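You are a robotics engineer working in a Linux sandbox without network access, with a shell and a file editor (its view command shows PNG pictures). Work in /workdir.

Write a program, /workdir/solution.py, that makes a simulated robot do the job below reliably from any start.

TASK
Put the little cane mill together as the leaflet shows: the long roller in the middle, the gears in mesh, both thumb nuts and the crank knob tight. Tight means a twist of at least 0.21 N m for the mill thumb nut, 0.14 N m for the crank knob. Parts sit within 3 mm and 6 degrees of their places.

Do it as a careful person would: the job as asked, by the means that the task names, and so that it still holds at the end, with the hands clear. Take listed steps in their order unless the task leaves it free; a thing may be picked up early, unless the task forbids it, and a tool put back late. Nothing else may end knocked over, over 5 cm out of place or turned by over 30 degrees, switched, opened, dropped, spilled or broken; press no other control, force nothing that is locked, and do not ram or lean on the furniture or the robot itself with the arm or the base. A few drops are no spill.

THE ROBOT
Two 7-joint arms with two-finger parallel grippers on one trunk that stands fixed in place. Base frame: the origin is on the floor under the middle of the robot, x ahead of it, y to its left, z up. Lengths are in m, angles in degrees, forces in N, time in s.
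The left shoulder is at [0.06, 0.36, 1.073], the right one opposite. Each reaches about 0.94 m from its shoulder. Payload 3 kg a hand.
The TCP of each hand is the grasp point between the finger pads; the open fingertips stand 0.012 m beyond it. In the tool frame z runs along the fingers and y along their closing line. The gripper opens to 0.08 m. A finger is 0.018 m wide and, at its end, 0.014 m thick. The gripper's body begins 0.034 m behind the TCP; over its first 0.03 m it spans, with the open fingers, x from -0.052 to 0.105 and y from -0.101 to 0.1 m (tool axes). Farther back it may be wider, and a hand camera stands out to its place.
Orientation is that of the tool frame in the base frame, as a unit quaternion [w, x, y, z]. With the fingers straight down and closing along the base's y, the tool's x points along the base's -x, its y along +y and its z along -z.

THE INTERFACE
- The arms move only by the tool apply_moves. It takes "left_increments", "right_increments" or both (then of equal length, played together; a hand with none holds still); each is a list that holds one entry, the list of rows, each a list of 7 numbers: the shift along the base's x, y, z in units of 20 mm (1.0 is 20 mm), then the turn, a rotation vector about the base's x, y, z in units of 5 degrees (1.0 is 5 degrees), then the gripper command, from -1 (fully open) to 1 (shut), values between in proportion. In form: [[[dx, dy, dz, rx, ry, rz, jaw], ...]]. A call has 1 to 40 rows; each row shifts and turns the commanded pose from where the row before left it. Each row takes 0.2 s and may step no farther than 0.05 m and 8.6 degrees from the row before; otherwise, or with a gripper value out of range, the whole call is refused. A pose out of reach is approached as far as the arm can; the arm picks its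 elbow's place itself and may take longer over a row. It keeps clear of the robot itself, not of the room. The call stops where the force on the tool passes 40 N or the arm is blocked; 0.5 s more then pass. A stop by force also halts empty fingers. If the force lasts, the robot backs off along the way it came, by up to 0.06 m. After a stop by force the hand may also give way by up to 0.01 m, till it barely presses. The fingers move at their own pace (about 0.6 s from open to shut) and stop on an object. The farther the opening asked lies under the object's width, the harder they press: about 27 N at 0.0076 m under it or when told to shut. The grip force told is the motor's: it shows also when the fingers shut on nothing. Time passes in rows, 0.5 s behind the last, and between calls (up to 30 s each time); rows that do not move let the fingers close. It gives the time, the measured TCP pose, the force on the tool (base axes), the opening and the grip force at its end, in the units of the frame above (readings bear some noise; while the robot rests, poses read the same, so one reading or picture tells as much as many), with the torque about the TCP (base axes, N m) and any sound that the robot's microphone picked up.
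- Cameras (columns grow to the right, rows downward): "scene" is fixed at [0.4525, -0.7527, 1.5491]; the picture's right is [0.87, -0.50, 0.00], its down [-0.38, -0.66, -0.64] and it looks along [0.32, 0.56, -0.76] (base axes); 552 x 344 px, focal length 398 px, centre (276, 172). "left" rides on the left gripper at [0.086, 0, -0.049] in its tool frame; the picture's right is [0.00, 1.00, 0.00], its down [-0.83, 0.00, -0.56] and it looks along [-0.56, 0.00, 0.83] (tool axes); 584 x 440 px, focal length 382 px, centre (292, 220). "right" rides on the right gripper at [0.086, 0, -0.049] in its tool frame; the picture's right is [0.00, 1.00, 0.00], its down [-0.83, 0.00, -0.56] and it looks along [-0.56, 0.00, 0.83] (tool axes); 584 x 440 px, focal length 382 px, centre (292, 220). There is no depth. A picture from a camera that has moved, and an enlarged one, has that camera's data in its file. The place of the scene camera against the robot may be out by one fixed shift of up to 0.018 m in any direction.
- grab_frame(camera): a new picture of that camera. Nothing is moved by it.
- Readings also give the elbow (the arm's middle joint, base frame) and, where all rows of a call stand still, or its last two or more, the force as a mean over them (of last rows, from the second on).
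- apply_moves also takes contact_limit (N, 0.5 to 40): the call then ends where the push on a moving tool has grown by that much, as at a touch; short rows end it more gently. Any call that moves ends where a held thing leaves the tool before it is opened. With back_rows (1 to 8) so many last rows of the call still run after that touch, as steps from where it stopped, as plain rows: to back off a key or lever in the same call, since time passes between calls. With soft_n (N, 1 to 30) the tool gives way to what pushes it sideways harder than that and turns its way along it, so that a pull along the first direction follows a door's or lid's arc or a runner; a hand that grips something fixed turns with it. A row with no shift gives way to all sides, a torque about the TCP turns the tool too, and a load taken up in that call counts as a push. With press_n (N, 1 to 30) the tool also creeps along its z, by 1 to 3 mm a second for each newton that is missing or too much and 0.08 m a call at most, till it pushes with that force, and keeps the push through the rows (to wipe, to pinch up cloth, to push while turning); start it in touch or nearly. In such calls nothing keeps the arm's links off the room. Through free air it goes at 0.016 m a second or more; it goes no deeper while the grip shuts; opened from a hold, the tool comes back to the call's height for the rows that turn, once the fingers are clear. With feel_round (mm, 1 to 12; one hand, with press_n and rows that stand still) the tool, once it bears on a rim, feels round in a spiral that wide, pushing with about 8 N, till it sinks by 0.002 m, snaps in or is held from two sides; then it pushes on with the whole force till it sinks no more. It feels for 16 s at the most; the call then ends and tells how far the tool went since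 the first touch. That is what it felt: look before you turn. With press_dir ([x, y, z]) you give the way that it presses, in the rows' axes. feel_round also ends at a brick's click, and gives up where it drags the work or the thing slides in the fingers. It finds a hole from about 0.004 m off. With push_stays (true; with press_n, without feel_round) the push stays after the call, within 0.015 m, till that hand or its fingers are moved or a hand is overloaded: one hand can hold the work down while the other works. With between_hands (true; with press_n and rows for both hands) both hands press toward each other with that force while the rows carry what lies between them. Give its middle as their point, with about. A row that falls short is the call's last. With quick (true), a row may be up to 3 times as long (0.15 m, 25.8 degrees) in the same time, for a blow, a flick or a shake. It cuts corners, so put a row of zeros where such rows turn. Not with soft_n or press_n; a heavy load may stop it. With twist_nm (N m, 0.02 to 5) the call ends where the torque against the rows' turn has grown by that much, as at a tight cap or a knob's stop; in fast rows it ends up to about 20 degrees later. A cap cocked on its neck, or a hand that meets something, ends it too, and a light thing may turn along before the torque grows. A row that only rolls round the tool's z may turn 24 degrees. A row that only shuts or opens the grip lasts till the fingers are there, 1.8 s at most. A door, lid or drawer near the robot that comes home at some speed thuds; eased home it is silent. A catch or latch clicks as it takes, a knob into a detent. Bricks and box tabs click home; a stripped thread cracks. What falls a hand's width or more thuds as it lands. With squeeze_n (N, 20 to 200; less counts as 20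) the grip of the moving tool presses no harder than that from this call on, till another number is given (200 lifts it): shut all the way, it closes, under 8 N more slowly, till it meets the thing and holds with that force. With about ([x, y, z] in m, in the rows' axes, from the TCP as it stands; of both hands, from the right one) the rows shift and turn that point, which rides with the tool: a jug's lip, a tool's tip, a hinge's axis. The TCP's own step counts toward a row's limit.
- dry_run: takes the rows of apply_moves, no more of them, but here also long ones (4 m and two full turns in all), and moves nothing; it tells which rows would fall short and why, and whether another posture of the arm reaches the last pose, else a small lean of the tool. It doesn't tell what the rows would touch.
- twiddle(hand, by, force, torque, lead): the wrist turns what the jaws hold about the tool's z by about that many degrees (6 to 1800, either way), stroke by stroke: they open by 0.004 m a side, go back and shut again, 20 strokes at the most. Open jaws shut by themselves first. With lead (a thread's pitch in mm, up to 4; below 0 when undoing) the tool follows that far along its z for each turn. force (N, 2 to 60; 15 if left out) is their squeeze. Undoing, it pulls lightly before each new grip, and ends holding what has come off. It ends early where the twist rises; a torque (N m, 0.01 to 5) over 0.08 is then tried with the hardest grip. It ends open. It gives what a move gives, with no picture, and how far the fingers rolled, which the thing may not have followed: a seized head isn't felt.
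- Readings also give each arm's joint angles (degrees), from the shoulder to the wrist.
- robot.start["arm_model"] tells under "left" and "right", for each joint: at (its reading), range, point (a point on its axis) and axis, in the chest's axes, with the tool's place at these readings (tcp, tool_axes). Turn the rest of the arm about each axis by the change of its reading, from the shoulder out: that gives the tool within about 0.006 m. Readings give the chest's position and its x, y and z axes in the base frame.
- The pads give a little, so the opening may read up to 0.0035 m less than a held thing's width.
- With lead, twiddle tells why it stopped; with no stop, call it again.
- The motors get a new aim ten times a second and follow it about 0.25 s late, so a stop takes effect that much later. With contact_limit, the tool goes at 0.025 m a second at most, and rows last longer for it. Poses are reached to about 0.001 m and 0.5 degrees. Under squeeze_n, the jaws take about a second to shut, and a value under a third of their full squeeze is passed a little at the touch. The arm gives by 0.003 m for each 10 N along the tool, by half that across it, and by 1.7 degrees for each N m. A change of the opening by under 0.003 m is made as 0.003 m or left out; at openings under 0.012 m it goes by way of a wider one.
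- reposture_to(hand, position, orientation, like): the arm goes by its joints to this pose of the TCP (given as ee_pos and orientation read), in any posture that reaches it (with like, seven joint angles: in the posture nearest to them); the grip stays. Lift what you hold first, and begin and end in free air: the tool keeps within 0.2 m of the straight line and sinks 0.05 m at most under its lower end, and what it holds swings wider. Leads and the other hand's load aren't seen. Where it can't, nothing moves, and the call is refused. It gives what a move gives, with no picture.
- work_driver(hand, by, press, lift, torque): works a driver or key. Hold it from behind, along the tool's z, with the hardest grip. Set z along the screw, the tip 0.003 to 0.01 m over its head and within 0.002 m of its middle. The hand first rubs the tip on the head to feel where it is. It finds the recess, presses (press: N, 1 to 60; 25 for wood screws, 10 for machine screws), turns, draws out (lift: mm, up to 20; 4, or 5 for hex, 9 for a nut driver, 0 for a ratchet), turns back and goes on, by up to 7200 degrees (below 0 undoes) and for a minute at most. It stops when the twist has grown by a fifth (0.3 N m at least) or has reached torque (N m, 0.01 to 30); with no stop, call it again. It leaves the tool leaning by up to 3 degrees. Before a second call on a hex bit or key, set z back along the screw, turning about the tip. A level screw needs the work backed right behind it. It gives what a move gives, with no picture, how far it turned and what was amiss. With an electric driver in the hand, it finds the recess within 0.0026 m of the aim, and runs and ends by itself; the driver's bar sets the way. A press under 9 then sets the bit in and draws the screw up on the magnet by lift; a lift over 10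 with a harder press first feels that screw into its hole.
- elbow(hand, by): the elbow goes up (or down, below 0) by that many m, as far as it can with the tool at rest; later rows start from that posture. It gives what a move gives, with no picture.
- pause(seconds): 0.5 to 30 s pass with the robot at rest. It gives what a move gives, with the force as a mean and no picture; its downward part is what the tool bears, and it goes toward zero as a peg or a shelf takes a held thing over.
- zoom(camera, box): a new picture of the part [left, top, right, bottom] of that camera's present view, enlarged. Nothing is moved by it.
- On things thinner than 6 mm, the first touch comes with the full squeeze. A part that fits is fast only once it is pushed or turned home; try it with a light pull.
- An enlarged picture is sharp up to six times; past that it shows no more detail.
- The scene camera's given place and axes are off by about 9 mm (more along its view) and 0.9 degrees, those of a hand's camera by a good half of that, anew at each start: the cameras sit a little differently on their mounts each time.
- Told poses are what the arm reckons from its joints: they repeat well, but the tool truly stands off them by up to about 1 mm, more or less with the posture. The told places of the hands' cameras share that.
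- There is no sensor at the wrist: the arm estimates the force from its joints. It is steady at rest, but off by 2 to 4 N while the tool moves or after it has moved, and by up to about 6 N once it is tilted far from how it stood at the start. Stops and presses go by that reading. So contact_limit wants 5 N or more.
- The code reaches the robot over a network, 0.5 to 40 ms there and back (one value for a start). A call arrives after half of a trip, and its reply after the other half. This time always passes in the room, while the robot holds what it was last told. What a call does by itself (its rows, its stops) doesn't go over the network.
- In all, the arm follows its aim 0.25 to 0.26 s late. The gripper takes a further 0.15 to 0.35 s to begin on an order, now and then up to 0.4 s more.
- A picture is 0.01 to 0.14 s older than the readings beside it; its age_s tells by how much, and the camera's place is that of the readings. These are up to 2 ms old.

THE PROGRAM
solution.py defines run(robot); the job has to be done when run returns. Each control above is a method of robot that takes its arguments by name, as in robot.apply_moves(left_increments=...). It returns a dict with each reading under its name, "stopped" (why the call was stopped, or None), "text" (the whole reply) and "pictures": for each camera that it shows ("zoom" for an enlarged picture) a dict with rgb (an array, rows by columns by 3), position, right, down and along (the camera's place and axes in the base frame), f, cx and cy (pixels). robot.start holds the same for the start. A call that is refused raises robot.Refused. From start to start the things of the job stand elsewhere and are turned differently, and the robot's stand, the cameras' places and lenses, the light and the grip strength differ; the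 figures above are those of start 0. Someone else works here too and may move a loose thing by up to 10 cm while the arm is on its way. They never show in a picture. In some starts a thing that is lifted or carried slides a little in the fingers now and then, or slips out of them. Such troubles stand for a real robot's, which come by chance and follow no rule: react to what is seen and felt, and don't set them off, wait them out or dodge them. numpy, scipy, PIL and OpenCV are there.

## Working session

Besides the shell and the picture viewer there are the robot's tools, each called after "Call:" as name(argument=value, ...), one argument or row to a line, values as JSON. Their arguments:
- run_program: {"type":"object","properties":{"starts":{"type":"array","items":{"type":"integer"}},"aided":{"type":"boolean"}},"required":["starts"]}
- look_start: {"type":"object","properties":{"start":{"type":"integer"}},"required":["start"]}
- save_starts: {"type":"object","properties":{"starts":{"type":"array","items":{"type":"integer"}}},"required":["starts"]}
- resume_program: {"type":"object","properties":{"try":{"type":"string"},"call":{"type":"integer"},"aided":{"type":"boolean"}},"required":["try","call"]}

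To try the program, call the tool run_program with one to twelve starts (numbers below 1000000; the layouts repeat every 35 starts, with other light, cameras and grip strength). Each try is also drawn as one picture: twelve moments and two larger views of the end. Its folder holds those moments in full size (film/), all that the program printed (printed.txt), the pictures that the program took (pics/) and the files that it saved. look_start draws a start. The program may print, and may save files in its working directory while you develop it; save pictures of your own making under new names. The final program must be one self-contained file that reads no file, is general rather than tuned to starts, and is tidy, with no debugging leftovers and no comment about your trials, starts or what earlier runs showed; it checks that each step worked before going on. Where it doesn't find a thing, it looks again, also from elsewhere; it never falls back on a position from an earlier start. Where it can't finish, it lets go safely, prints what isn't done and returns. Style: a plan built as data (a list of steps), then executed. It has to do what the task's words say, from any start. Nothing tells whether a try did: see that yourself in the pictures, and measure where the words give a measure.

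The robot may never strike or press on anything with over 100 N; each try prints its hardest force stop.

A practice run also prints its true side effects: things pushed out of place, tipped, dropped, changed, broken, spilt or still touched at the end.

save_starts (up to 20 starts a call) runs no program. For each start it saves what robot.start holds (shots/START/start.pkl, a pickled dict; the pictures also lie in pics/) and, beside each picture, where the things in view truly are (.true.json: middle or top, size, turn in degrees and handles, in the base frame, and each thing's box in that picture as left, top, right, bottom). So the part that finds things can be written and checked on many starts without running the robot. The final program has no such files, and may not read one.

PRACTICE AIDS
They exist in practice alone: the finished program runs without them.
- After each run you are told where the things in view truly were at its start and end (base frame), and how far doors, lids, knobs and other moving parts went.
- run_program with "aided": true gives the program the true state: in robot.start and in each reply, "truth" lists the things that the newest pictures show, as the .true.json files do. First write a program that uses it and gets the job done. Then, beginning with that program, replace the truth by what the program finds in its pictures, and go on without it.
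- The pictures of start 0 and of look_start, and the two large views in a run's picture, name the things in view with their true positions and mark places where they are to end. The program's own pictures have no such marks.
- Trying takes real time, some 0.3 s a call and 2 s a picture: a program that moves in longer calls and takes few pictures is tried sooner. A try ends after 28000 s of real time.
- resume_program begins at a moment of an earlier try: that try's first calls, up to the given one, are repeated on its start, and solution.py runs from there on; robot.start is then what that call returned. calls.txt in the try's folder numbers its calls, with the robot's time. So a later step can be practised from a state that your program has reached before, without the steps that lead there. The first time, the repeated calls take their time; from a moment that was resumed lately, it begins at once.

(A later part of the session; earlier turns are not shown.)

Call:
run_program(
  starts=[71,5006,5052,5072,5037,5030,5082,5020,5089,5009,5061,5046],
)

```text
start 71: the program ran to its end; ended at 2266 s after 1269 calls; force stops 0; side effects: none; picture: runs/074_start71/film.png
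truly, at the start (base frame, m): cane mill base middle [0.797, -0.098, 0.799], turned -169.0 degrees; mill bush middle [0.796, 0.276, 0.743], turned -84.0 degrees; mill bush middle [0.736, 0.27, 0.743], turned -84.0 degrees; short mill roller middle [0.876, 0.283, 0.797], turned -84.0 degrees; mill gear middle [0.667, 0.263, 0.741], turned -84.0 degrees; mill bush middle [0.815, 0.227, 0.743], turned 77.0 degrees; mill bush middle [0.757, 0.173, 0.743], turned -9.0 degrees; long mill roller middle [0.892, 0.114, 0.81], turned -84.0 degrees; mill gear middle [0.675, 0.179, 0.741], turned -84.0 degrees; mill bush middle [0.81, 0.123, 0.743], turned 109.0 degrees; mill bush middle [0.753, 0.101, 0.743], turned -84.0 degrees; short mill roller middle [0.884, 0.199, 0.797], turned -84.0 degrees; mill gear middle [0.683, 0.094, 0.741], turned -84.0 degrees; mill spacer middle [0.886, -0.406, 0.78], turned -77.0 degrees; mill spacer middle [0.9, -0.465, 0.78], turned -77.0 degrees; mill top plate middle [0.752, -0.391, 0.747], turned -77.0 degrees
truly, at the end (base frame, m): cane mill base middle [0.683, -0.041, 0.799], turned 157.0 degrees; mill bush middle [0.679, -0.05, 0.849], turned -118.0 degrees; short mill roller middle [0.717, -0.066, 0.814], turned 180.0 degrees; mill gear middle [0.717, -0.066, 0.865], turned -175.0 degrees; long mill roller middle [0.679, -0.05, 0.827], turned -159.0 degrees; mill gear middle [0.679, -0.05, 0.865], turned -67.0 degrees; mill bush middle [0.64, -0.032, 0.849], turned -95.0 degrees; short mill roller middle [0.641, -0.032, 0.813], turned 175.0 degrees; mill gear middle [0.641, -0.032, 0.865], turned 180.0 degrees; mill spacer middle [0.772, -0.088, 0.794], turned -67.0 degrees; mill spacer middle [0.587, -0.01, 0.794], turned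 -26.0 degrees; mill top plate middle [0.68, -0.049, 0.845], turned -23.0 degrees; mill crank middle [0.662, -0.017, 0.904], turned 116.0 degrees; mill thumb nut middle [0.772, -0.087, 0.857], turned -84.0 degrees; mill thumb nut middle [0.587, -0.01, 0.857], turned -61.0 degrees; crank knob middle [0.679, -0.049, 0.895], turned 174.0 degrees

start 5006: the program ran to its end; ended at 2265 s after 1210 calls; force stops 0; side effects: none; picture: runs/074_start5006/film.png
truly, at the start (base frame, m): cane mill base middle [0.797, -0.098, 0.799], turned -169.0 degrees; mill bush middle [0.796, 0.276, 0.743], turned -84.0 degrees; mill bush middle [0.736, 0.27, 0.743], turned -84.0 degrees; short mill roller middle [0.876, 0.283, 0.797], turned -84.0 degrees; mill gear middle [0.667, 0.263, 0.741], turned -84.0 degrees; mill bush middle [0.815, 0.227, 0.743], turned 77.0 degrees; mill bush middle [0.757, 0.173, 0.743], turned -9.0 degrees; long mill roller middle [0.892, 0.114, 0.81], turned -84.0 degrees; mill gear middle [0.675, 0.179, 0.741], turned -84.0 degrees; mill bush middle [0.81, 0.123, 0.743], turned 109.0 degrees; mill bush middle [0.753, 0.101, 0.743], turned -84.0 degrees; short mill roller middle [0.884, 0.199, 0.797], turned -84.0 degrees; mill gear middle [0.683, 0.094, 0.741], turned -84.0 degrees; mill spacer middle [0.886, -0.406, 0.78], turned -77.0 degrees; mill spacer middle [0.9, -0.465, 0.78], turned -77.0 degrees; mill top plate middle [0.752, -0.391, 0.747], turned -77.0 degrees
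truly, at the end (base frame, m): cane mill base middle [0.683, -0.037, 0.799], turned 161.0 degrees; mill bush middle [0.681, -0.045, 0.849], turned -116.0 degrees; short mill roller middle [0.721, -0.06, 0.813], turned 71.0 degrees; mill gear middle [0.721, -0.06, 0.865], turned 76.0 degrees; long mill roller middle [0.681, -0.045, 0.827], turned -46.0 degrees; mill gear middle [0.681, -0.045, 0.865], turned 44.0 degrees; mill bush middle [0.641, -0.031, 0.849], turned -74.0 degrees; short mill roller middle [0.641, -0.031, 0.814], turned 72.0 degrees; mill gear middle [0.641, -0.031, 0.865], turned 77.0 degrees; mill spacer middle [0.775, -0.077, 0.794], turned -68.0 degrees; mill top plate middle [0.681, -0.045, 0.845], turned -19.0 degrees; mill crank middle [0.654, -0.021, 0.904], turned 139.0 degrees; mill thumb nut middle [0.775, -0.077, 0.857], turned -83.0 degrees; mill thumb nut middle [0.586, -0.013, 0.857], turned -83.0 degrees; crank knob middle [0.681, -0.045, 0.895], turned -74.0 degrees; mill gear tray middle [0.767, -0.388, 0.743], turned -77.0 degrees

start 5052: the program ran to its end; ended at 2401 s after 778 calls; force stops 0; side effects: none; picture: runs/074_start5052/film.png
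truly, at the start (base frame, m): cane mill base middle [0.771, 0.011, 0.799], turned -91.0 degrees; mill bush middle [0.77, 0.391, 0.743], turned -86.0 degrees; mill bush middle [0.711, 0.387, 0.743], turned -86.0 degrees; short mill roller middle [0.85, 0.396, 0.797], turned -86.0 degrees; mill gear middle [0.641, 0.382, 0.741], turned -86.0 degrees; mill bush middle [0.792, 0.337, 0.743], turned 104.0 degrees; mill bush middle [0.716, 0.302, 0.743], turned -86.0 degrees; long mill roller middle [0.861, 0.226, 0.81], turned -86.0 degrees; mill gear middle [0.646, 0.298, 0.741], turned -86.0 degrees; mill bush middle [0.781, 0.221, 0.743], turned -86.0 degrees; mill bush middle [0.721, 0.217, 0.743], turned -86.0 degrees; short mill roller middle [0.856, 0.311, 0.797], turned -86.0 degrees; mill gear middle [0.652, 0.213, 0.741], turned -86.0 degrees; mill spacer middle [0.848, -0.353, 0.78], turned -98.0 degrees; mill spacer middle [0.84, -0.412, 0.78], turned -98.0 degrees; mill top plate middle [0.728, -0.29, 0.747], turned -98.0 degrees
truly, at the end (base frame, m): cane mill base middle [0.714, 0.019, 0.799], turned -61.0 degrees; mill bush middle [0.711, 0.387, 0.743], turned -86.0 degrees; mill gear middle [0.641, 0.382, 0.741], turned -86.0 degrees; mill bush middle [0.716, 0.302, 0.743], turned -86.0 degrees; mill gear middle [0.646, 0.298, 0.741], turned -86.0 degrees; mill gear middle [0.652, 0.213, 0.741], turned -86.0 degrees; mill spacer middle [0.848, -0.353, 0.78], turned -98.0 degrees; mill spacer middle [0.84, -0.412, 0.78], turned -98.0 degrees; mill top plate middle [0.728, -0.29, 0.747], turned -98.0 degrees; mill crank middle [0.804, -0.237, 0.766], turned -98.0 degrees; mill thumb nut middle [0.656, -0.194, 0.741], turned -98.0 degrees; mill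 thumb nut middle [0.644, -0.279, 0.741], turned -98.0 degrees; crank knob middle [0.632, -0.363, 0.742], turned -98.0 degrees; mill gear tray middle [0.743, -0.292, 0.743], turned -98.0 degrees

start 5072: the program ran to its end; ended at 2095 s after 1064 calls; force stops 0; side effects: none; picture: runs/074_start5072/film.png
truly, at the start (base frame, m): cane mill base middle [0.773, -0.032, 0.799], turned -30.0 degrees; mill bush middle [0.767, 0.322, 0.743], turned -91.0 degrees; mill bush middle [0.707, 0.323, 0.743], turned -91.0 degrees; short mill roller middle [0.847, 0.322, 0.797], turned -91.0 degrees; mill gear middle [0.637, 0.324, 0.741], turned -91.0 degrees; mill bush middle [0.779, 0.25, 0.743], turned -66.0 degrees; mill bush middle [0.705, 0.258, 0.743], turned 81.0 degrees; long mill roller middle [0.845, 0.152, 0.81], turned -91.0 degrees; mill gear middle [0.636, 0.239, 0.741], turned -91.0 degrees; mill bush middle [0.786, 0.171, 0.743], turned -10.0 degrees; mill bush middle [0.705, 0.153, 0.743], turned -91.0 degrees; short mill roller middle [0.846, 0.237, 0.797], turned -91.0 degrees; mill gear middle [0.635, 0.154, 0.741], turned -91.0 degrees; mill spacer middle [0.865, -0.362, 0.78], turned -78.0 degrees; mill spacer middle [0.877, -0.421, 0.78], turned -78.0 degrees; mill top plate middle [0.732, -0.343, 0.747], turned -78.0 degrees
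truly, at the end (base frame, m): cane mill base middle [0.674, -0.058, 0.799], turned -3.0 degrees; short mill roller middle [0.717, -0.053, 0.813], turned 125.0 degrees; mill gear middle [0.632, -0.047, 0.865], turned -171.0 degrees; mill bush middle [0.674, -0.05, 0.849], turned -81.0 degrees; mill bush middle [0.632, -0.047, 0.849], turned 75.0 degrees; long mill roller middle [0.674, -0.05, 0.827], turned -65.0 degrees; mill gear middle [0.717, -0.053, 0.865], turned 130.0 degrees; short mill roller middle [0.632, -0.047, 0.813], turned 94.0 degrees; mill gear middle [0.674, -0.05, 0.865], turned 25.0 degrees; mill spacer middle [0.774, -0.055, 0.794], turned -59.0 degrees; mill spacer middle [0.574, -0.045, 0.794], turned -49.0 degrees; mill top plate middle [0.675, -0.05, 0.845], turned -3.0 degrees; mill crank middle [0.656, -0.018, 0.904], turned 120.0 degrees; mill thumb nut middle [0.575, -0.045, 0.857], turned -103.0 degrees; mill thumb nut middle [0.774, -0.055, 0.857], turned -90.0 degrees; crank knob middle [0.674, -0.05, 0.895], turned -123.0 degrees

start 5037: the program ran to its end; ended at 2239 s after 1123 calls; force stops 0; side effects: none; picture: runs/074_start5037/film.png
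truly, at the start (base frame, m): cane mill base middle [0.773, -0.032, 0.799], turned -30.0 degrees; mill bush middle [0.767, 0.322, 0.743], turned -91.0 degrees; mill bush middle [0.707, 0.323, 0.743], turned -91.0 degrees; short mill roller middle [0.847, 0.322, 0.797], turned -91.0 degrees; mill gear middle [0.637, 0.324, 0.741], turned -91.0 degrees; mill bush middle [0.779, 0.25, 0.743], turned -66.0 degrees; mill bush middle [0.705, 0.258, 0.743], turned 81.0 degrees; long mill roller middle [0.845, 0.152, 0.81], turned -91.0 degrees; mill gear middle [0.636, 0.239, 0.741], turned -91.0 degrees; mill bush middle [0.786, 0.171, 0.743], turned -10.0 degrees; mill bush middle [0.705, 0.153, 0.743], turned -91.0 degrees; short mill roller middle [0.846, 0.237, 0.797], turned -91.0 degrees; mill gear middle [0.635, 0.154, 0.741], turned -91.0 degrees; mill spacer middle [0.865, -0.362, 0.78], turned -78.0 degrees; mill spacer middle [0.877, -0.421, 0.78], turned -78.0 degrees; mill top plate middle [0.732, -0.343, 0.747], turned -78.0 degrees
truly, at the end (base frame, m): cane mill base middle [0.673, -0.064, 0.799], turned -5.0 degrees; short mill roller middle [0.715, -0.06, 0.813], turned 119.0 degrees; mill gear middle [0.674, -0.055, 0.865], turned 27.0 degrees; mill bush middle [0.632, -0.051, 0.849], turned -79.0 degrees; mill bush middle [0.674, -0.055, 0.849], turned 57.0 degrees; long mill roller middle [0.674, -0.055, 0.827], turned -64.0 degrees; mill gear middle [0.715, -0.06, 0.865], turned 124.0 degrees; short mill roller middle [0.632, -0.051, 0.813], turned 88.0 degrees; mill gear middle [0.632, -0.051, 0.865], turned -177.0 degrees; mill spacer middle [0.773, -0.063, 0.794], turned -52.0 degrees; mill spacer middle [0.574, -0.047, 0.794], turned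 -37.0 degrees; mill top plate middle [0.674, -0.055, 0.845], turned -5.0 degrees; mill crank middle [0.655, -0.023, 0.904], turned 121.0 degrees; mill thumb nut middle [0.574, -0.047, 0.857], turned -99.0 degrees; mill thumb nut middle [0.774, -0.063, 0.857], turned -83.0 degrees; crank knob middle [0.674, -0.055, 0.895], turned -122.0 degrees

start 5030: the program ran to its end; ended at 2309 s after 1278 calls; force stops 0; side effects: none; picture: runs/074_start5030/film.png
truly, at the start (base frame, m): cane mill base middle [0.809, -0.134, 0.799], turned -159.0 degrees; mill bush middle [0.772, 0.226, 0.743], turned -92.0 degrees; mill bush middle [0.712, 0.228, 0.743], turned -92.0 degrees; short mill roller middle [0.852, 0.223, 0.797], turned -92.0 degrees; mill gear middle [0.642, 0.231, 0.741], turned -92.0 degrees; mill bush middle [0.799, 0.141, 0.743], turned -178.0 degrees; mill bush middle [0.733, 0.131, 0.743], turned 65.0 degrees; long mill roller middle [0.846, 0.053, 0.81], turned -92.0 degrees; mill gear middle [0.639, 0.146, 0.741], turned -92.0 degrees; mill bush middle [0.788, 0.075, 0.743], turned -102.0 degrees; mill bush middle [0.706, 0.058, 0.743], turned -92.0 degrees; short mill roller middle [0.849, 0.138, 0.797], turned -92.0 degrees; mill gear middle [0.636, 0.061, 0.741], turned -92.0 degrees; mill spacer middle [0.872, -0.47, 0.78], turned -87.0 degrees; mill spacer middle [0.875, -0.53, 0.78], turned -87.0 degrees; mill top plate middle [0.743, -0.432, 0.747], turned -87.0 degrees
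truly, at the end (base frame, m): cane mill base middle [0.656, -0.126, 0.799], turned -127.0 degrees; short mill roller middle [0.637, -0.163, 0.813], turned 46.0 degrees; mill gear middle [0.663, -0.13, 0.865], turned -52.0 degrees; long mill roller middle [0.663, -0.13, 0.827], turned 37.0 degrees; mill gear middle [0.637, -0.163, 0.865], turned 50.0 degrees; mill bush middle [0.663, -0.13, 0.849], turned 167.0 degrees; mill bush middle [0.689, -0.097, 0.849], turned -111.0 degrees; short mill roller middle [0.689, -0.097, 0.813], turned 71.0 degrees; mill gear middle [0.689, -0.097, 0.865], turned 167.0 degrees; mill spacer middle [0.602, -0.211, 0.794], turned -59.0 degrees; mill spacer middle [0.723, -0.052, 0.794], turned -52.0 degrees; mill top plate middle [0.663, -0.13, 0.845], turned 53.0 degrees; mill crank middle [0.638, -0.102, 0.904], turned 132.0 degrees; mill thumb nut middle [0.603, -0.211, 0.857], turned -93.0 degrees; mill thumb nut middle [0.723, -0.051, 0.857], turned -94.0 degrees; crank knob middle [0.663, -0.13, 0.895], turned -81.0 degrees

start 5082: the program ran to its end; ended at 2267 s after 1213 calls; force stops 0; side effects: none; picture: runs/074_start5082/film.png
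truly, at the start (base frame, m): cane mill base middle [0.801, -0.146, 0.799], turned -31.0 degrees; mill bush middle [0.801, 0.241, 0.743], turned -99.0 degrees; mill bush middle [0.742, 0.251, 0.743], turned -99.0 degrees; short mill roller middle [0.88, 0.229, 0.797], turned -99.0 degrees; mill gear middle [0.673, 0.261, 0.741], turned -99.0 degrees; mill bush middle [0.784, 0.136, 0.743], turned -14.0 degrees; mill bush middle [0.777, 0.201, 0.743], turned 117.0 degrees; long mill roller middle [0.854, 0.061, 0.81], turned -99.0 degrees; mill gear middle [0.66, 0.177, 0.741], turned -99.0 degrees; mill bush middle [0.798, 0.082, 0.743], turned -123.0 degrees; mill bush middle [0.716, 0.083, 0.743], turned -99.0 degrees; short mill roller middle [0.867, 0.145, 0.797], turned -99.0 degrees; mill gear middle [0.647, 0.093, 0.741], turned -99.0 degrees; mill spacer middle [0.867, -0.487, 0.78], turned -91.0 degrees; mill spacer middle [0.866, -0.547, 0.78], turned -91.0 degrees; mill top plate middle [0.741, -0.44, 0.747], turned -91.0 degrees
truly, at the end (base frame, m): cane mill base middle [0.675, -0.069, 0.799], turned -5.0 degrees; short mill roller middle [0.718, -0.065, 0.813], turned 123.0 degrees; mill gear middle [0.634, -0.056, 0.865], turned -175.0 degrees; mill bush middle [0.634, -0.056, 0.849], turned 116.0 degrees; long mill roller middle [0.676, -0.061, 0.827], turned -67.0 degrees; mill gear middle [0.676, -0.061, 0.865], turned 24.0 degrees; mill bush middle [0.676, -0.061, 0.849], turned -171.0 degrees; short mill roller middle [0.634, -0.056, 0.814], turned 90.0 degrees; mill gear middle [0.718, -0.065, 0.865], turned 128.0 degrees; mill spacer middle [0.775, -0.069, 0.794], turned -49.0 degrees; mill spacer middle [0.576, -0.052, 0.794],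 turned -43.0 degrees; mill top plate middle [0.676, -0.06, 0.845], turned -5.0 degrees; mill crank middle [0.659, -0.028, 0.904], turned 118.0 degrees; mill thumb nut middle [0.775, -0.069, 0.857], turned -105.0 degrees; mill thumb nut middle [0.576, -0.053, 0.857], turned -86.0 degrees; crank knob middle [0.676, -0.061, 0.895], turned -124.0 degrees

start 5020: the program ran to its end; ended at 1946 s after 1063 calls; force stops 0; side effects: none; picture: runs/074_start5020/film.png
truly, at the start (base frame, m): cane mill base middle [0.755, -0.129, 0.799], turned 176.0 degrees; mill bush middle [0.779, 0.255, 0.743], turned -91.0 degrees; mill bush middle [0.719, 0.256, 0.743], turned -91.0 degrees; short mill roller middle [0.859, 0.255, 0.797], turned -91.0 degrees; mill gear middle [0.649, 0.256, 0.741], turned -91.0 degrees; mill bush middle [0.79, 0.196, 0.743], turned -16.0 degrees; mill bush middle [0.806, 0.136, 0.743], turned 122.0 degrees; long mill roller middle [0.858, 0.085, 0.81], turned -91.0 degrees; mill gear middle [0.648, 0.171, 0.741], turned -91.0 degrees; mill bush middle [0.798, 0.087, 0.743], turned 66.0 degrees; mill bush middle [0.718, 0.086, 0.743], turned -91.0 degrees; short mill roller middle [0.858, 0.17, 0.797], turned -91.0 degrees; mill gear middle [0.648, 0.086, 0.741], turned -91.0 degrees; mill spacer middle [0.857, -0.475, 0.78], turned -92.0 degrees; mill spacer middle [0.855, -0.535, 0.78], turned -92.0 degrees; mill top plate middle [0.732, -0.425, 0.747], turned -92.0 degrees
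truly, at the end (base frame, m): cane mill base middle [0.677, -0.048, 0.799], turned 177.0 degrees; short mill roller middle [0.72, -0.06, 0.813], turned 123.0 degrees; mill gear middle [0.678, -0.056, 0.865], turned 27.0 degrees; mill bush middle [0.678, -0.057, 0.849], turned 94.0 degrees; long mill roller middle [0.678, -0.056, 0.827], turned -64.0 degrees; mill gear middle [0.72, -0.06, 0.865], turned 128.0 degrees; mill bush middle [0.635, -0.054, 0.849], turned 112.0 degrees; short mill roller middle [0.635, -0.054, 0.813], turned 94.0 degrees; mill gear middle [0.635, -0.054, 0.865], turned -171.0 degrees; mill spacer middle [0.777, -0.061, 0.794], turned -55.0 degrees; mill spacer middle [0.577, -0.052, 0.794], turned -46.0 degrees; mill top plate middle [0.678, -0.057, 0.845], turned -2.0 degrees; mill crank middle [0.659, -0.024, 0.904], turned 121.0 degrees; mill thumb nut middle [0.777, -0.061, 0.857], turned -97.0 degrees; mill thumb nut middle [0.577, -0.052, 0.857], turned -98.0 degrees; crank knob middle [0.678, -0.056, 0.895], turned -121.0 degrees

start 5089: the program ran to its end; ended at 2335 s after 1235 calls; force stops 0; side effects: none; picture: runs/074_start5089/film.png
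truly, at the start (base frame, m): cane mill base middle [0.828, -0.125, 0.799], turned 171.0 degrees; mill bush middle [0.797, 0.285, 0.743], turned -97.0 degrees; mill bush middle [0.737, 0.292, 0.743], turned -97.0 degrees; short mill roller middle [0.877, 0.276, 0.797], turned -97.0 degrees; mill gear middle [0.668, 0.3, 0.741], turned -97.0 degrees; mill bush middle [0.765, 0.229, 0.743], turned -141.0 degrees; mill bush middle [0.712, 0.169, 0.743], turned -128.0 degrees; long mill roller middle [0.857, 0.107, 0.81], turned -97.0 degrees; mill gear middle [0.658, 0.215, 0.741], turned -97.0 degrees; mill bush middle [0.765, 0.13, 0.743], turned -142.0 degrees; mill bush middle [0.718, 0.123, 0.743], turned -97.0 degrees; short mill roller middle [0.867, 0.191, 0.797], turned -97.0 degrees; mill gear middle [0.648, 0.131, 0.741], turned -97.0 degrees; mill spacer middle [0.868, -0.424, 0.78], turned -91.0 degrees; mill spacer middle [0.867, -0.484, 0.78], turned -91.0 degrees; mill top plate middle [0.742, -0.377, 0.747], turned -91.0 degrees
truly, at the end (base frame, m): cane mill base middle [0.683, -0.045, 0.799], turned 141.0 degrees; mill bush middle [0.677, -0.051, 0.849], turned 174.0 degrees; short mill roller middle [0.709, -0.078, 0.813], turned 170.0 degrees; mill gear middle [0.677, -0.051, 0.865], turned -62.0 degrees; mill bush middle [0.646, -0.024, 0.849], turned -129.0 degrees; long mill roller middle [0.677, -0.051, 0.827], turned -153.0 degrees; mill gear middle [0.709, -0.078, 0.865], turned 174.0 degrees; short mill roller middle [0.646, -0.024, 0.814], turned 166.0 degrees; mill gear middle [0.646, -0.024, 0.865], turned -99.0 degrees; mill spacer middle [0.754, -0.115, 0.794], turned -94.0 degrees; mill spacer middle [0.6, 0.012, 0.794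], turned -55.0 degrees; mill top plate middle [0.677, -0.051, 0.845], turned -40.0 degrees; mill crank middle [0.657, -0.02, 0.904], turned 122.0 degrees; mill thumb nut middle [0.6, 0.012, 0.857], turned -87.0 degrees; mill thumb nut middle [0.755, -0.115, 0.857], turned -102.0 degrees; crank knob middle [0.677, -0.051, 0.895], turned 179.0 degrees

start 5009: the program ran to its end; ended at 2274 s after 1207 calls; force stops 0; side effects: none; picture: runs/074_start5009/film.png
truly, at the start (base frame, m): cane mill base middle [0.8, -0.034, 0.799], turned 152.0 degrees; mill bush middle [0.769, 0.336, 0.743], turned -88.0 degrees; mill bush middle [0.709, 0.334, 0.743], turned -88.0 degrees; short mill roller middle [0.849, 0.339, 0.797], turned -88.0 degrees; mill gear middle [0.639, 0.332, 0.741], turned -88.0 degrees; mill bush middle [0.768, 0.23, 0.743], turned 49.0 degrees; mill bush middle [0.718, 0.287, 0.743], turned -178.0 degrees; long mill roller middle [0.855, 0.169, 0.81], turned -88.0 degrees; mill gear middle [0.642, 0.247, 0.741], turned -88.0 degrees; mill bush middle [0.775, 0.166, 0.743], turned -88.0 degrees; mill bush middle [0.715, 0.164, 0.743], turned -88.0 degrees; short mill roller middle [0.852, 0.254, 0.797], turned -88.0 degrees; mill gear middle [0.645, 0.162, 0.741], turned -88.0 degrees; mill spacer middle [0.859, -0.362, 0.78], turned -92.0 degrees; mill spacer middle [0.856, -0.422, 0.78], turned -92.0 degrees; mill top plate middle [0.734, -0.312, 0.747], turned -92.0 degrees
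truly, at the end (base frame, m): cane mill base middle [0.676, -0.041, 0.799], turned 173.0 degrees; mill bush middle [0.675, -0.049, 0.849], turned -116.0 degrees; short mill roller middle [0.717, -0.056, 0.813], turned 116.0 degrees; mill gear middle [0.633, -0.043, 0.865], turned 123.0 degrees; mill bush middle [0.633, -0.044, 0.849], turned -138.0 degrees; long mill roller middle [0.675, -0.049, 0.827], turned -66.0 degrees; mill gear middle [0.717, -0.056, 0.865], turned 121.0 degrees; short mill roller middle [0.633, -0.043, 0.813], turned 118.0 degrees; mill gear middle [0.675, -0.049, 0.865], turned 24.0 degrees; mill spacer middle [0.774, -0.062, 0.794], turned -69.0 degrees; mill top plate middle [0.675, -0.05, 0.845], turned 173.0 degrees; mill crank middle [0.657, -0.016, 0.904], turned 119.0 degrees; mill thumb nut middle [0.774, -0.062, 0.857], turned -118.0 degrees; mill thumb nut middle [0.576, -0.037, 0.857], turned -89.0 degrees; crank knob middle [0.675, -0.048, 0.895], turned -132.0 degrees; mill gear tray middle [0.749, -0.313, 0.743], turned -92.0 degrees

start 5061: the program ran to its end; ended at 2117 s after 1122 calls; force stops 0; side effects: none; picture: runs/074_start5061/film.png
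truly, at the start (base frame, m): cane mill base middle [0.806, 0.077, 0.799], turned -165.0 degrees; mill bush middle [0.768, 0.444, 0.743], turned -87.0 degrees; mill bush middle [0.708, 0.441, 0.743], turned -87.0 degrees; short mill roller middle [0.848, 0.448, 0.797], turned -87.0 degrees; mill gear middle [0.638, 0.438, 0.741], turned -87.0 degrees; mill bush middle [0.787, 0.39, 0.743], turned 113.0 degrees; mill bush middle [0.706, 0.381, 0.743], turned 172.0 degrees; long mill roller middle [0.855, 0.278, 0.81], turned -87.0 degrees; mill gear middle [0.642, 0.353, 0.741], turned -87.0 degrees; mill bush middle [0.776, 0.274, 0.743], turned -87.0 degrees; mill bush middle [0.716, 0.271, 0.743], turned -87.0 degrees; short mill roller middle [0.852, 0.363, 0.797], turned -87.0 degrees; mill gear middle [0.646, 0.268, 0.741], turned -87.0 degrees; mill spacer middle [0.849, -0.286, 0.78], turned -95.0 degrees; mill spacer middle [0.844, -0.346, 0.78], turned -95.0 degrees; mill top plate middle [0.727, -0.23, 0.747], turned -95.0 degrees
truly, at the end (base frame, m): cane mill base middle [0.685, 0.073, 0.799], turned 132.0 degrees; short mill roller middle [0.652, 0.098, 0.814], turned 155.0 degrees; mill gear middle [0.707, 0.035, 0.865], turned 162.0 degrees; mill bush middle [0.679, 0.067, 0.849], turned 38.0 degrees; long mill roller middle [0.679, 0.067, 0.827], turned 24.0 degrees; mill gear middle [0.679, 0.067, 0.865], turned -67.0 degrees; mill bush middle [0.652, 0.098, 0.849], turned -33.0 degrees; short mill roller middle [0.707, 0.035, 0.813], turned 157.0 degrees; mill gear middle [0.652, 0.099, 0.865], turned 160.0 degrees; mill spacer middle [0.612, 0.141, 0.794], turned -91.0 degrees; mill spacer middle [0.746, -0.007, 0.794], turned -30.0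 degrees; mill top plate middle [0.679, 0.067, 0.845], turned 132.0 degrees; mill crank middle [0.661, 0.099, 0.904], turned 119.0 degrees; mill thumb nut middle [0.612, 0.141, 0.857], turned -107.0 degrees; mill thumb nut middle [0.746, -0.007, 0.857], turned -120.0 degrees; crank knob middle [0.679, 0.067, 0.895], turned 176.0 degrees

start 5046: the program ran to its end; ended at 2314 s after 1198 calls; force stops 0; side effects: none; picture: runs/074_start5046/film.png
truly, at the start (base frame, m): cane mill base middle [0.818, 0.051, 0.799], turned -172.0 degrees; mill bush middle [0.781, 0.419, 0.743], turned -92.0 degrees; mill bush middle [0.721, 0.421, 0.743], turned -92.0 degrees; short mill roller middle [0.861, 0.417, 0.797], turned -92.0 degrees; mill gear middle [0.651, 0.424, 0.741], turned -92.0 degrees; mill bush middle [0.805, 0.325, 0.743], turned -136.0 degrees; mill bush middle [0.709, 0.371, 0.743], turned 105.0 degrees; long mill roller middle [0.855, 0.247, 0.81], turned -92.0 degrees; mill gear middle [0.648, 0.339, 0.741], turned -92.0 degrees; mill bush middle [0.765, 0.269, 0.743], turned 124.0 degrees; mill bush middle [0.715, 0.251, 0.743], turned -92.0 degrees; short mill roller middle [0.858, 0.332, 0.797], turned -92.0 degrees; mill gear middle [0.645, 0.254, 0.741], turned -92.0 degrees; mill spacer middle [0.853, -0.269, 0.78], turned -93.0 degrees; mill spacer middle [0.849, -0.329, 0.78], turned -93.0 degrees; mill top plate middle [0.729, -0.217, 0.747], turned -93.0 degrees
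truly, at the end (base frame, m): cane mill base middle [0.68, 0.051, 0.799], turned 144.0 degrees; mill bush middle [0.675, 0.045, 0.849], turned 102.0 degrees; short mill roller middle [0.643, 0.07, 0.814], turned 177.0 degrees; mill gear middle [0.675, 0.045, 0.865], turned -66.0 degrees; mill bush middle [0.642, 0.07, 0.849], turned 159.0 degrees; long mill roller middle [0.675, 0.045, 0.827], turned -155.0 degrees; mill gear middle [0.643, 0.07, 0.865], turned -178.0 degrees; short mill roller middle [0.709, 0.018, 0.813], turned 176.0 degrees; mill gear middle [0.709, 0.018, 0.865], turned -179.0 degrees; mill spacer middle [0.594, 0.103, 0.794], turned -79.0 degrees; mill spacer middle [0.756, -0.015, 0.794], turned -108.0 degrees; mill top plate middle [0.676, 0.044, 0.845], turned -36.0 degrees; mill crank middle [0.657, 0.077, 0.904], turned 119.0 degrees; mill thumb nut middle [0.595, 0.103, 0.857], turned -104.0 degrees; mill thumb nut middle [0.756, -0.015, 0.857], turned -119.0 degrees; crank knob middle [0.675, 0.045, 0.895], turned 177.0 degrees
```

```bash
cd /workdir && for s in runs/074_*; do echo $s; grep "TROUBLE" $s/log.txt | cut -c1-150 | head -8; done; grep -n "STEP\|TROUBLE" runs/074_start5052/log.txt | cut -c1-140 | tail -22; tail -3 runs/074_start5052/printed.txt | cut -c1-200
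```

```text
runs/074_start5006
runs/074_start5009
 201  269.7 TROUBLE fit the bush at +0 mm, 20 mm up: the bush is no longer where it was
runs/074_start5020
runs/074_start5030
 947 1647.9 TROUBLE fit the gear at -42 mm, 128 mm up: the gear slipped out of the fingers
runs/074_start5037
runs/074_start5046
 446  621.6 TROUBLE fit the bush at +42 mm, 110 mm up: the bush is no longer where it was
runs/074_start5052
 272  347.9 TROUBLE fit the long roller at +0 mm, 22 mm up: the long roller slipped out of the fingers
 427  971.5 TROUBLE fit the long roller at +0 mm, 22 mm up: the long roller lies where no hand can set it right
 597 1651.7 TROUBLE fit the long roller at +0 mm, 22 mm up: no long roller is to be found
 771 2359.2 TROUBLE fit the long roller at +0 mm, 22 mm up: no long roller is to be found
runs/074_start5061
 141  204.3 TROUBLE fit the bush at -42 mm, 20 mm up: the bush is no longer where it was
 179  269.1 TROUBLE fit the bush at -42 mm, 20 mm up: the bush slipped out of the fingers
runs/074_start5072
runs/074_start5082
 354  454.5 TROUBLE fit the spacer at +100 mm, 18 mm up: the spacer slipped out of the fingers
 530  698.4 TROUBLE fit the bush at +0 mm, 110 mm up: the bush slipped out of the fingers
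runs/074_start5089
 354  456.8 TROUBLE fit the top plate at +0 mm, 110 mm up: the top plate slipped out of the fingers
 434  575.4 TROUBLE fit the bush at -42 mm, 110 mm up: the bush slipped out of the fingers
1030 1814.9 TROUBLE fit the crank at +0 mm, 142 mm up: the crank is not seen in its seat
runs/074_start71
1:   0    0.0 STEP 0 look over the left tray real 0
9:  47   44.4 STEP 1 look over the right tray real 80
17:  94   91.3 STEP 2 draw the base within reach real 167
22: 117  140.4 STEP 3 look for what has fallen over real 217
23: 117  140.4 STEP 4 fit the bush at -42 mm, 20 mm up real 217
33: 145  188.1 STEP 5 fit the bush at +0 mm, 20 mm up real 250
43: 173  225.9 STEP 6 fit the bush at +42 mm, 20 mm up real 284
53: 200  263.6 STEP 7 fit the short roller at -42 mm, 22 mm up real 310
63: 228  298.8 STEP 8 fit the short roller at +42 mm, 22 mm up real 331
73: 257  331.6 STEP 9 fit the long roller at +0 mm, 22 mm up real 350
81: 272  347.9 TROUBLE fit the long roller at +0 mm, 22 mm up: the long roller slipped out of the fingers
92: 427  971.5 TROUBLE fit the long roller at +0 mm, 22 mm up: the long roller lies where no hand can set it right
103: 597 1651.7 TROUBLE fit the long roller at +0 mm, 22 mm up: no long roller is to be found
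116: 771 2359.2 TROUBLE fit the long roller at +0 mm, 22 mm up: no long roller is to be found
```

```bash
cd /workdir && sed -n 73,103p runs/074_start5052/log.txt | cut -c1-170; ls runs/074_start5052/pics/*.png | awk -F/ '{print $NF}' | sed 's/.png//; s/_zoom/z/; s/_left/L/; s/_right/R/' | sort -n | awk '$1+0>255 && $1+0<440' | tr '\n' ' '; ls runs/074_start5052/film
```

```text
 257  331.6 STEP 9 fit the long roller at +0 mm, 22 mm up real 350
 262  336.8    fit refit base 0.64 d [ 0.1 -0.1 -0.5] [ 0.3 -0.   0.1] [721.5 22.8 730.0 y118.7 l0.3]
 263  336.8    fit sight_closely bush 0.99 d [ 0.4  0.3 -0.1] [ 0. -0.  0.] [721.7 22.5 749.9 y-46.1 l0.0]
 267  341.3    fit <genexpr> long roller 0.84 d [-0.7  0.5  1.3] [ 0.  -0.  -0.3] [862.8 226.5 735.4 y3.7 l0.0]
 267  341.3    fit settle_freely long roller 0.87 d [-0.  -0.1 -0.4] [0.5 0.1 0.1] [863.4 226.6 735.8 y3.5 l0.5]
 267  341.3    fit settle_freely long roller 0.87 d [ 0.  0. -0.] [ 0.  0. -0.] [863.4 226.6 735.8 y3.5 l0.5]
 270  345.1    grip w 9.5 F 39 [862.5 226.4 859.3 y4 t18] J 10 55 0 70 -7 37 19
 272  347.9    ! apply_moves {} stopped in row 5 (left hand): the held thing left the tool; the commanded p 
 272  347.9 TROUBLE fit the long roller at +0 mm, 22 mm up: the long roller slipped out of the fingers
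 286  370.4    ranked 1 2 -> [('[860.7 164.5 735.5 y147.2 l26.7]', '-0.7')]
 287  370.4    ranked 1 4 -> [('[960.4 122.3 744.9 y7.7 l32.4]', '1.7'), ('[961.8 122.7 744.1 y-6.1 l31.8]', '1.5')]
 295  414.1    ranked 2 2 -> [('[956.6 122.4 747.1 y-2.4 l31.6]', '3.3')]
 300  418.4    ranked 1 2 -> [('[863.3 98.9 747.8 y16.4 l82.5]', '0.1'), ('[861.8 98.2 749.5 y14.9 l83.7]', '-0.8')]
 309  458.1    ranked 1 2 -> [('[970.9 163.9 739.9 y-26.7 l30.5]', '2.0'), ('[971.8 160.8 740.0 y0.2 l31.4]', '0.3')]
 320  493.8    ranked 1 1 -> [('[1048.3 -23.1 719.8 y127.4 l53.0]', '0.1')]
 322  493.8    ranked 1 6 -> [('[721.5 18.3 759.5 y-156.2 l4.3]', '-0.1'), ('[720.9 19.2 754.7 y119.6 l2.5]', '-0.4')]
 334  537.9    ranked 1 2 -> [('[803.1 275.9 746.3 y-90.7 l57.1]', '-0.7')]
 357  654.7    ranked 1 3 -> [('[947.0 18.0 746.8 y-16.0 l28.7]', '1.6'), ('[942.0 14.6 748.8 y-7.7 l29.7]', '0.3')]
 427  971.5    found long roller [956.6 122.4 747.1 y-2.4 l31.6] real 1180
 427  971.5 TROUBLE fit the long roller at +0 mm, 22 mm up: the long roller lies where no hand can set it right
 442 1029.7    ranked 1 1 -> [('[1012.6 -10.3 749.2 y167.5 l54.1]', '3.4')]
 443 1029.7    ranked 1 4 -> [('[963.4 19.2 738.2 y-10.5 l29.6]', '2.2'), ('[963.7 16.8 738.2 y3.5 l29.6]', '1.5')]
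 444 1029.7    ranked 1 2 -> [('[1002.5 -94.8 752.8 y139.8 l59.5]', '-0.4'), ('[1002.4 -94.7 753.2 y139.5 l59.6]', '-0.6')]
 464 1107.1    ranked 1 4 -> [('[950.4 11.5 744.8 y-14.1 l30.3]', '2.2'), ('[950.4 11.5 744.7 y-14.7 l30.3]', '2.0')]
 476 1143.9    ranked 1 2 -> [('[1019.5 -17.7 737.5 y175.9 l52.2]', '4.5'), ('[1028.6 -13.4 741.4 y157.6 l55.3]', '1.9')]
 478 1143.9    ranked 1 4 -> [('[719.9 21.2 764.8 y123.3 l5.7]', '-0.4')]
 492 1196.2    ranked 1 2 -> [('[945.7 -10.2 745.5 y7.3 l27.9]', '1.7'), ('[958.3 -9.0 738.8 y-9.2 l29.5]', '1.4')]
 525 1349.9    ranked 1 2 -> [('[964.5 -0.3 756.2 y-109.4 l89.7]', '-0.0')]
 552 1465.3    ranked 1 2 -> [('[787.9 -524.5 753.1 y-60.0 l94.6]', '0.2'), ('[787.9 -524.4 752.9 y-60.9 l94.5]', '-0.2')]
 597 1651.7    found long roller None real 1962
 597 1651.7 TROUBLE fit the long roller at +0 mm, 22 mm up: no long roller is to be found
262z 268L 269z 274z 286z 293z 298L 299z 304z 317R 323L 324z 326z 327z 331z 334z 337L 338z 340z 341z 345z 348L 349z 351z 355z 360L 361z 363z 364z 368z 373L 374z 376z 377z 381z 385L 386z 388z 392L 393z 395z 396z 401R 402z 407z 411L 412z 414z 415z 420R 421z 426L 427z 428z 429z 434R 435z 437z 438z 00_0s.png
01_50s.png
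02_103s.png
03_165s.png
04_255s.png
05_447s.png
06_761s.png
07_996s.png
08_1268s.png
09_1575s.png
10_2010s.png
11_2401s.png
```

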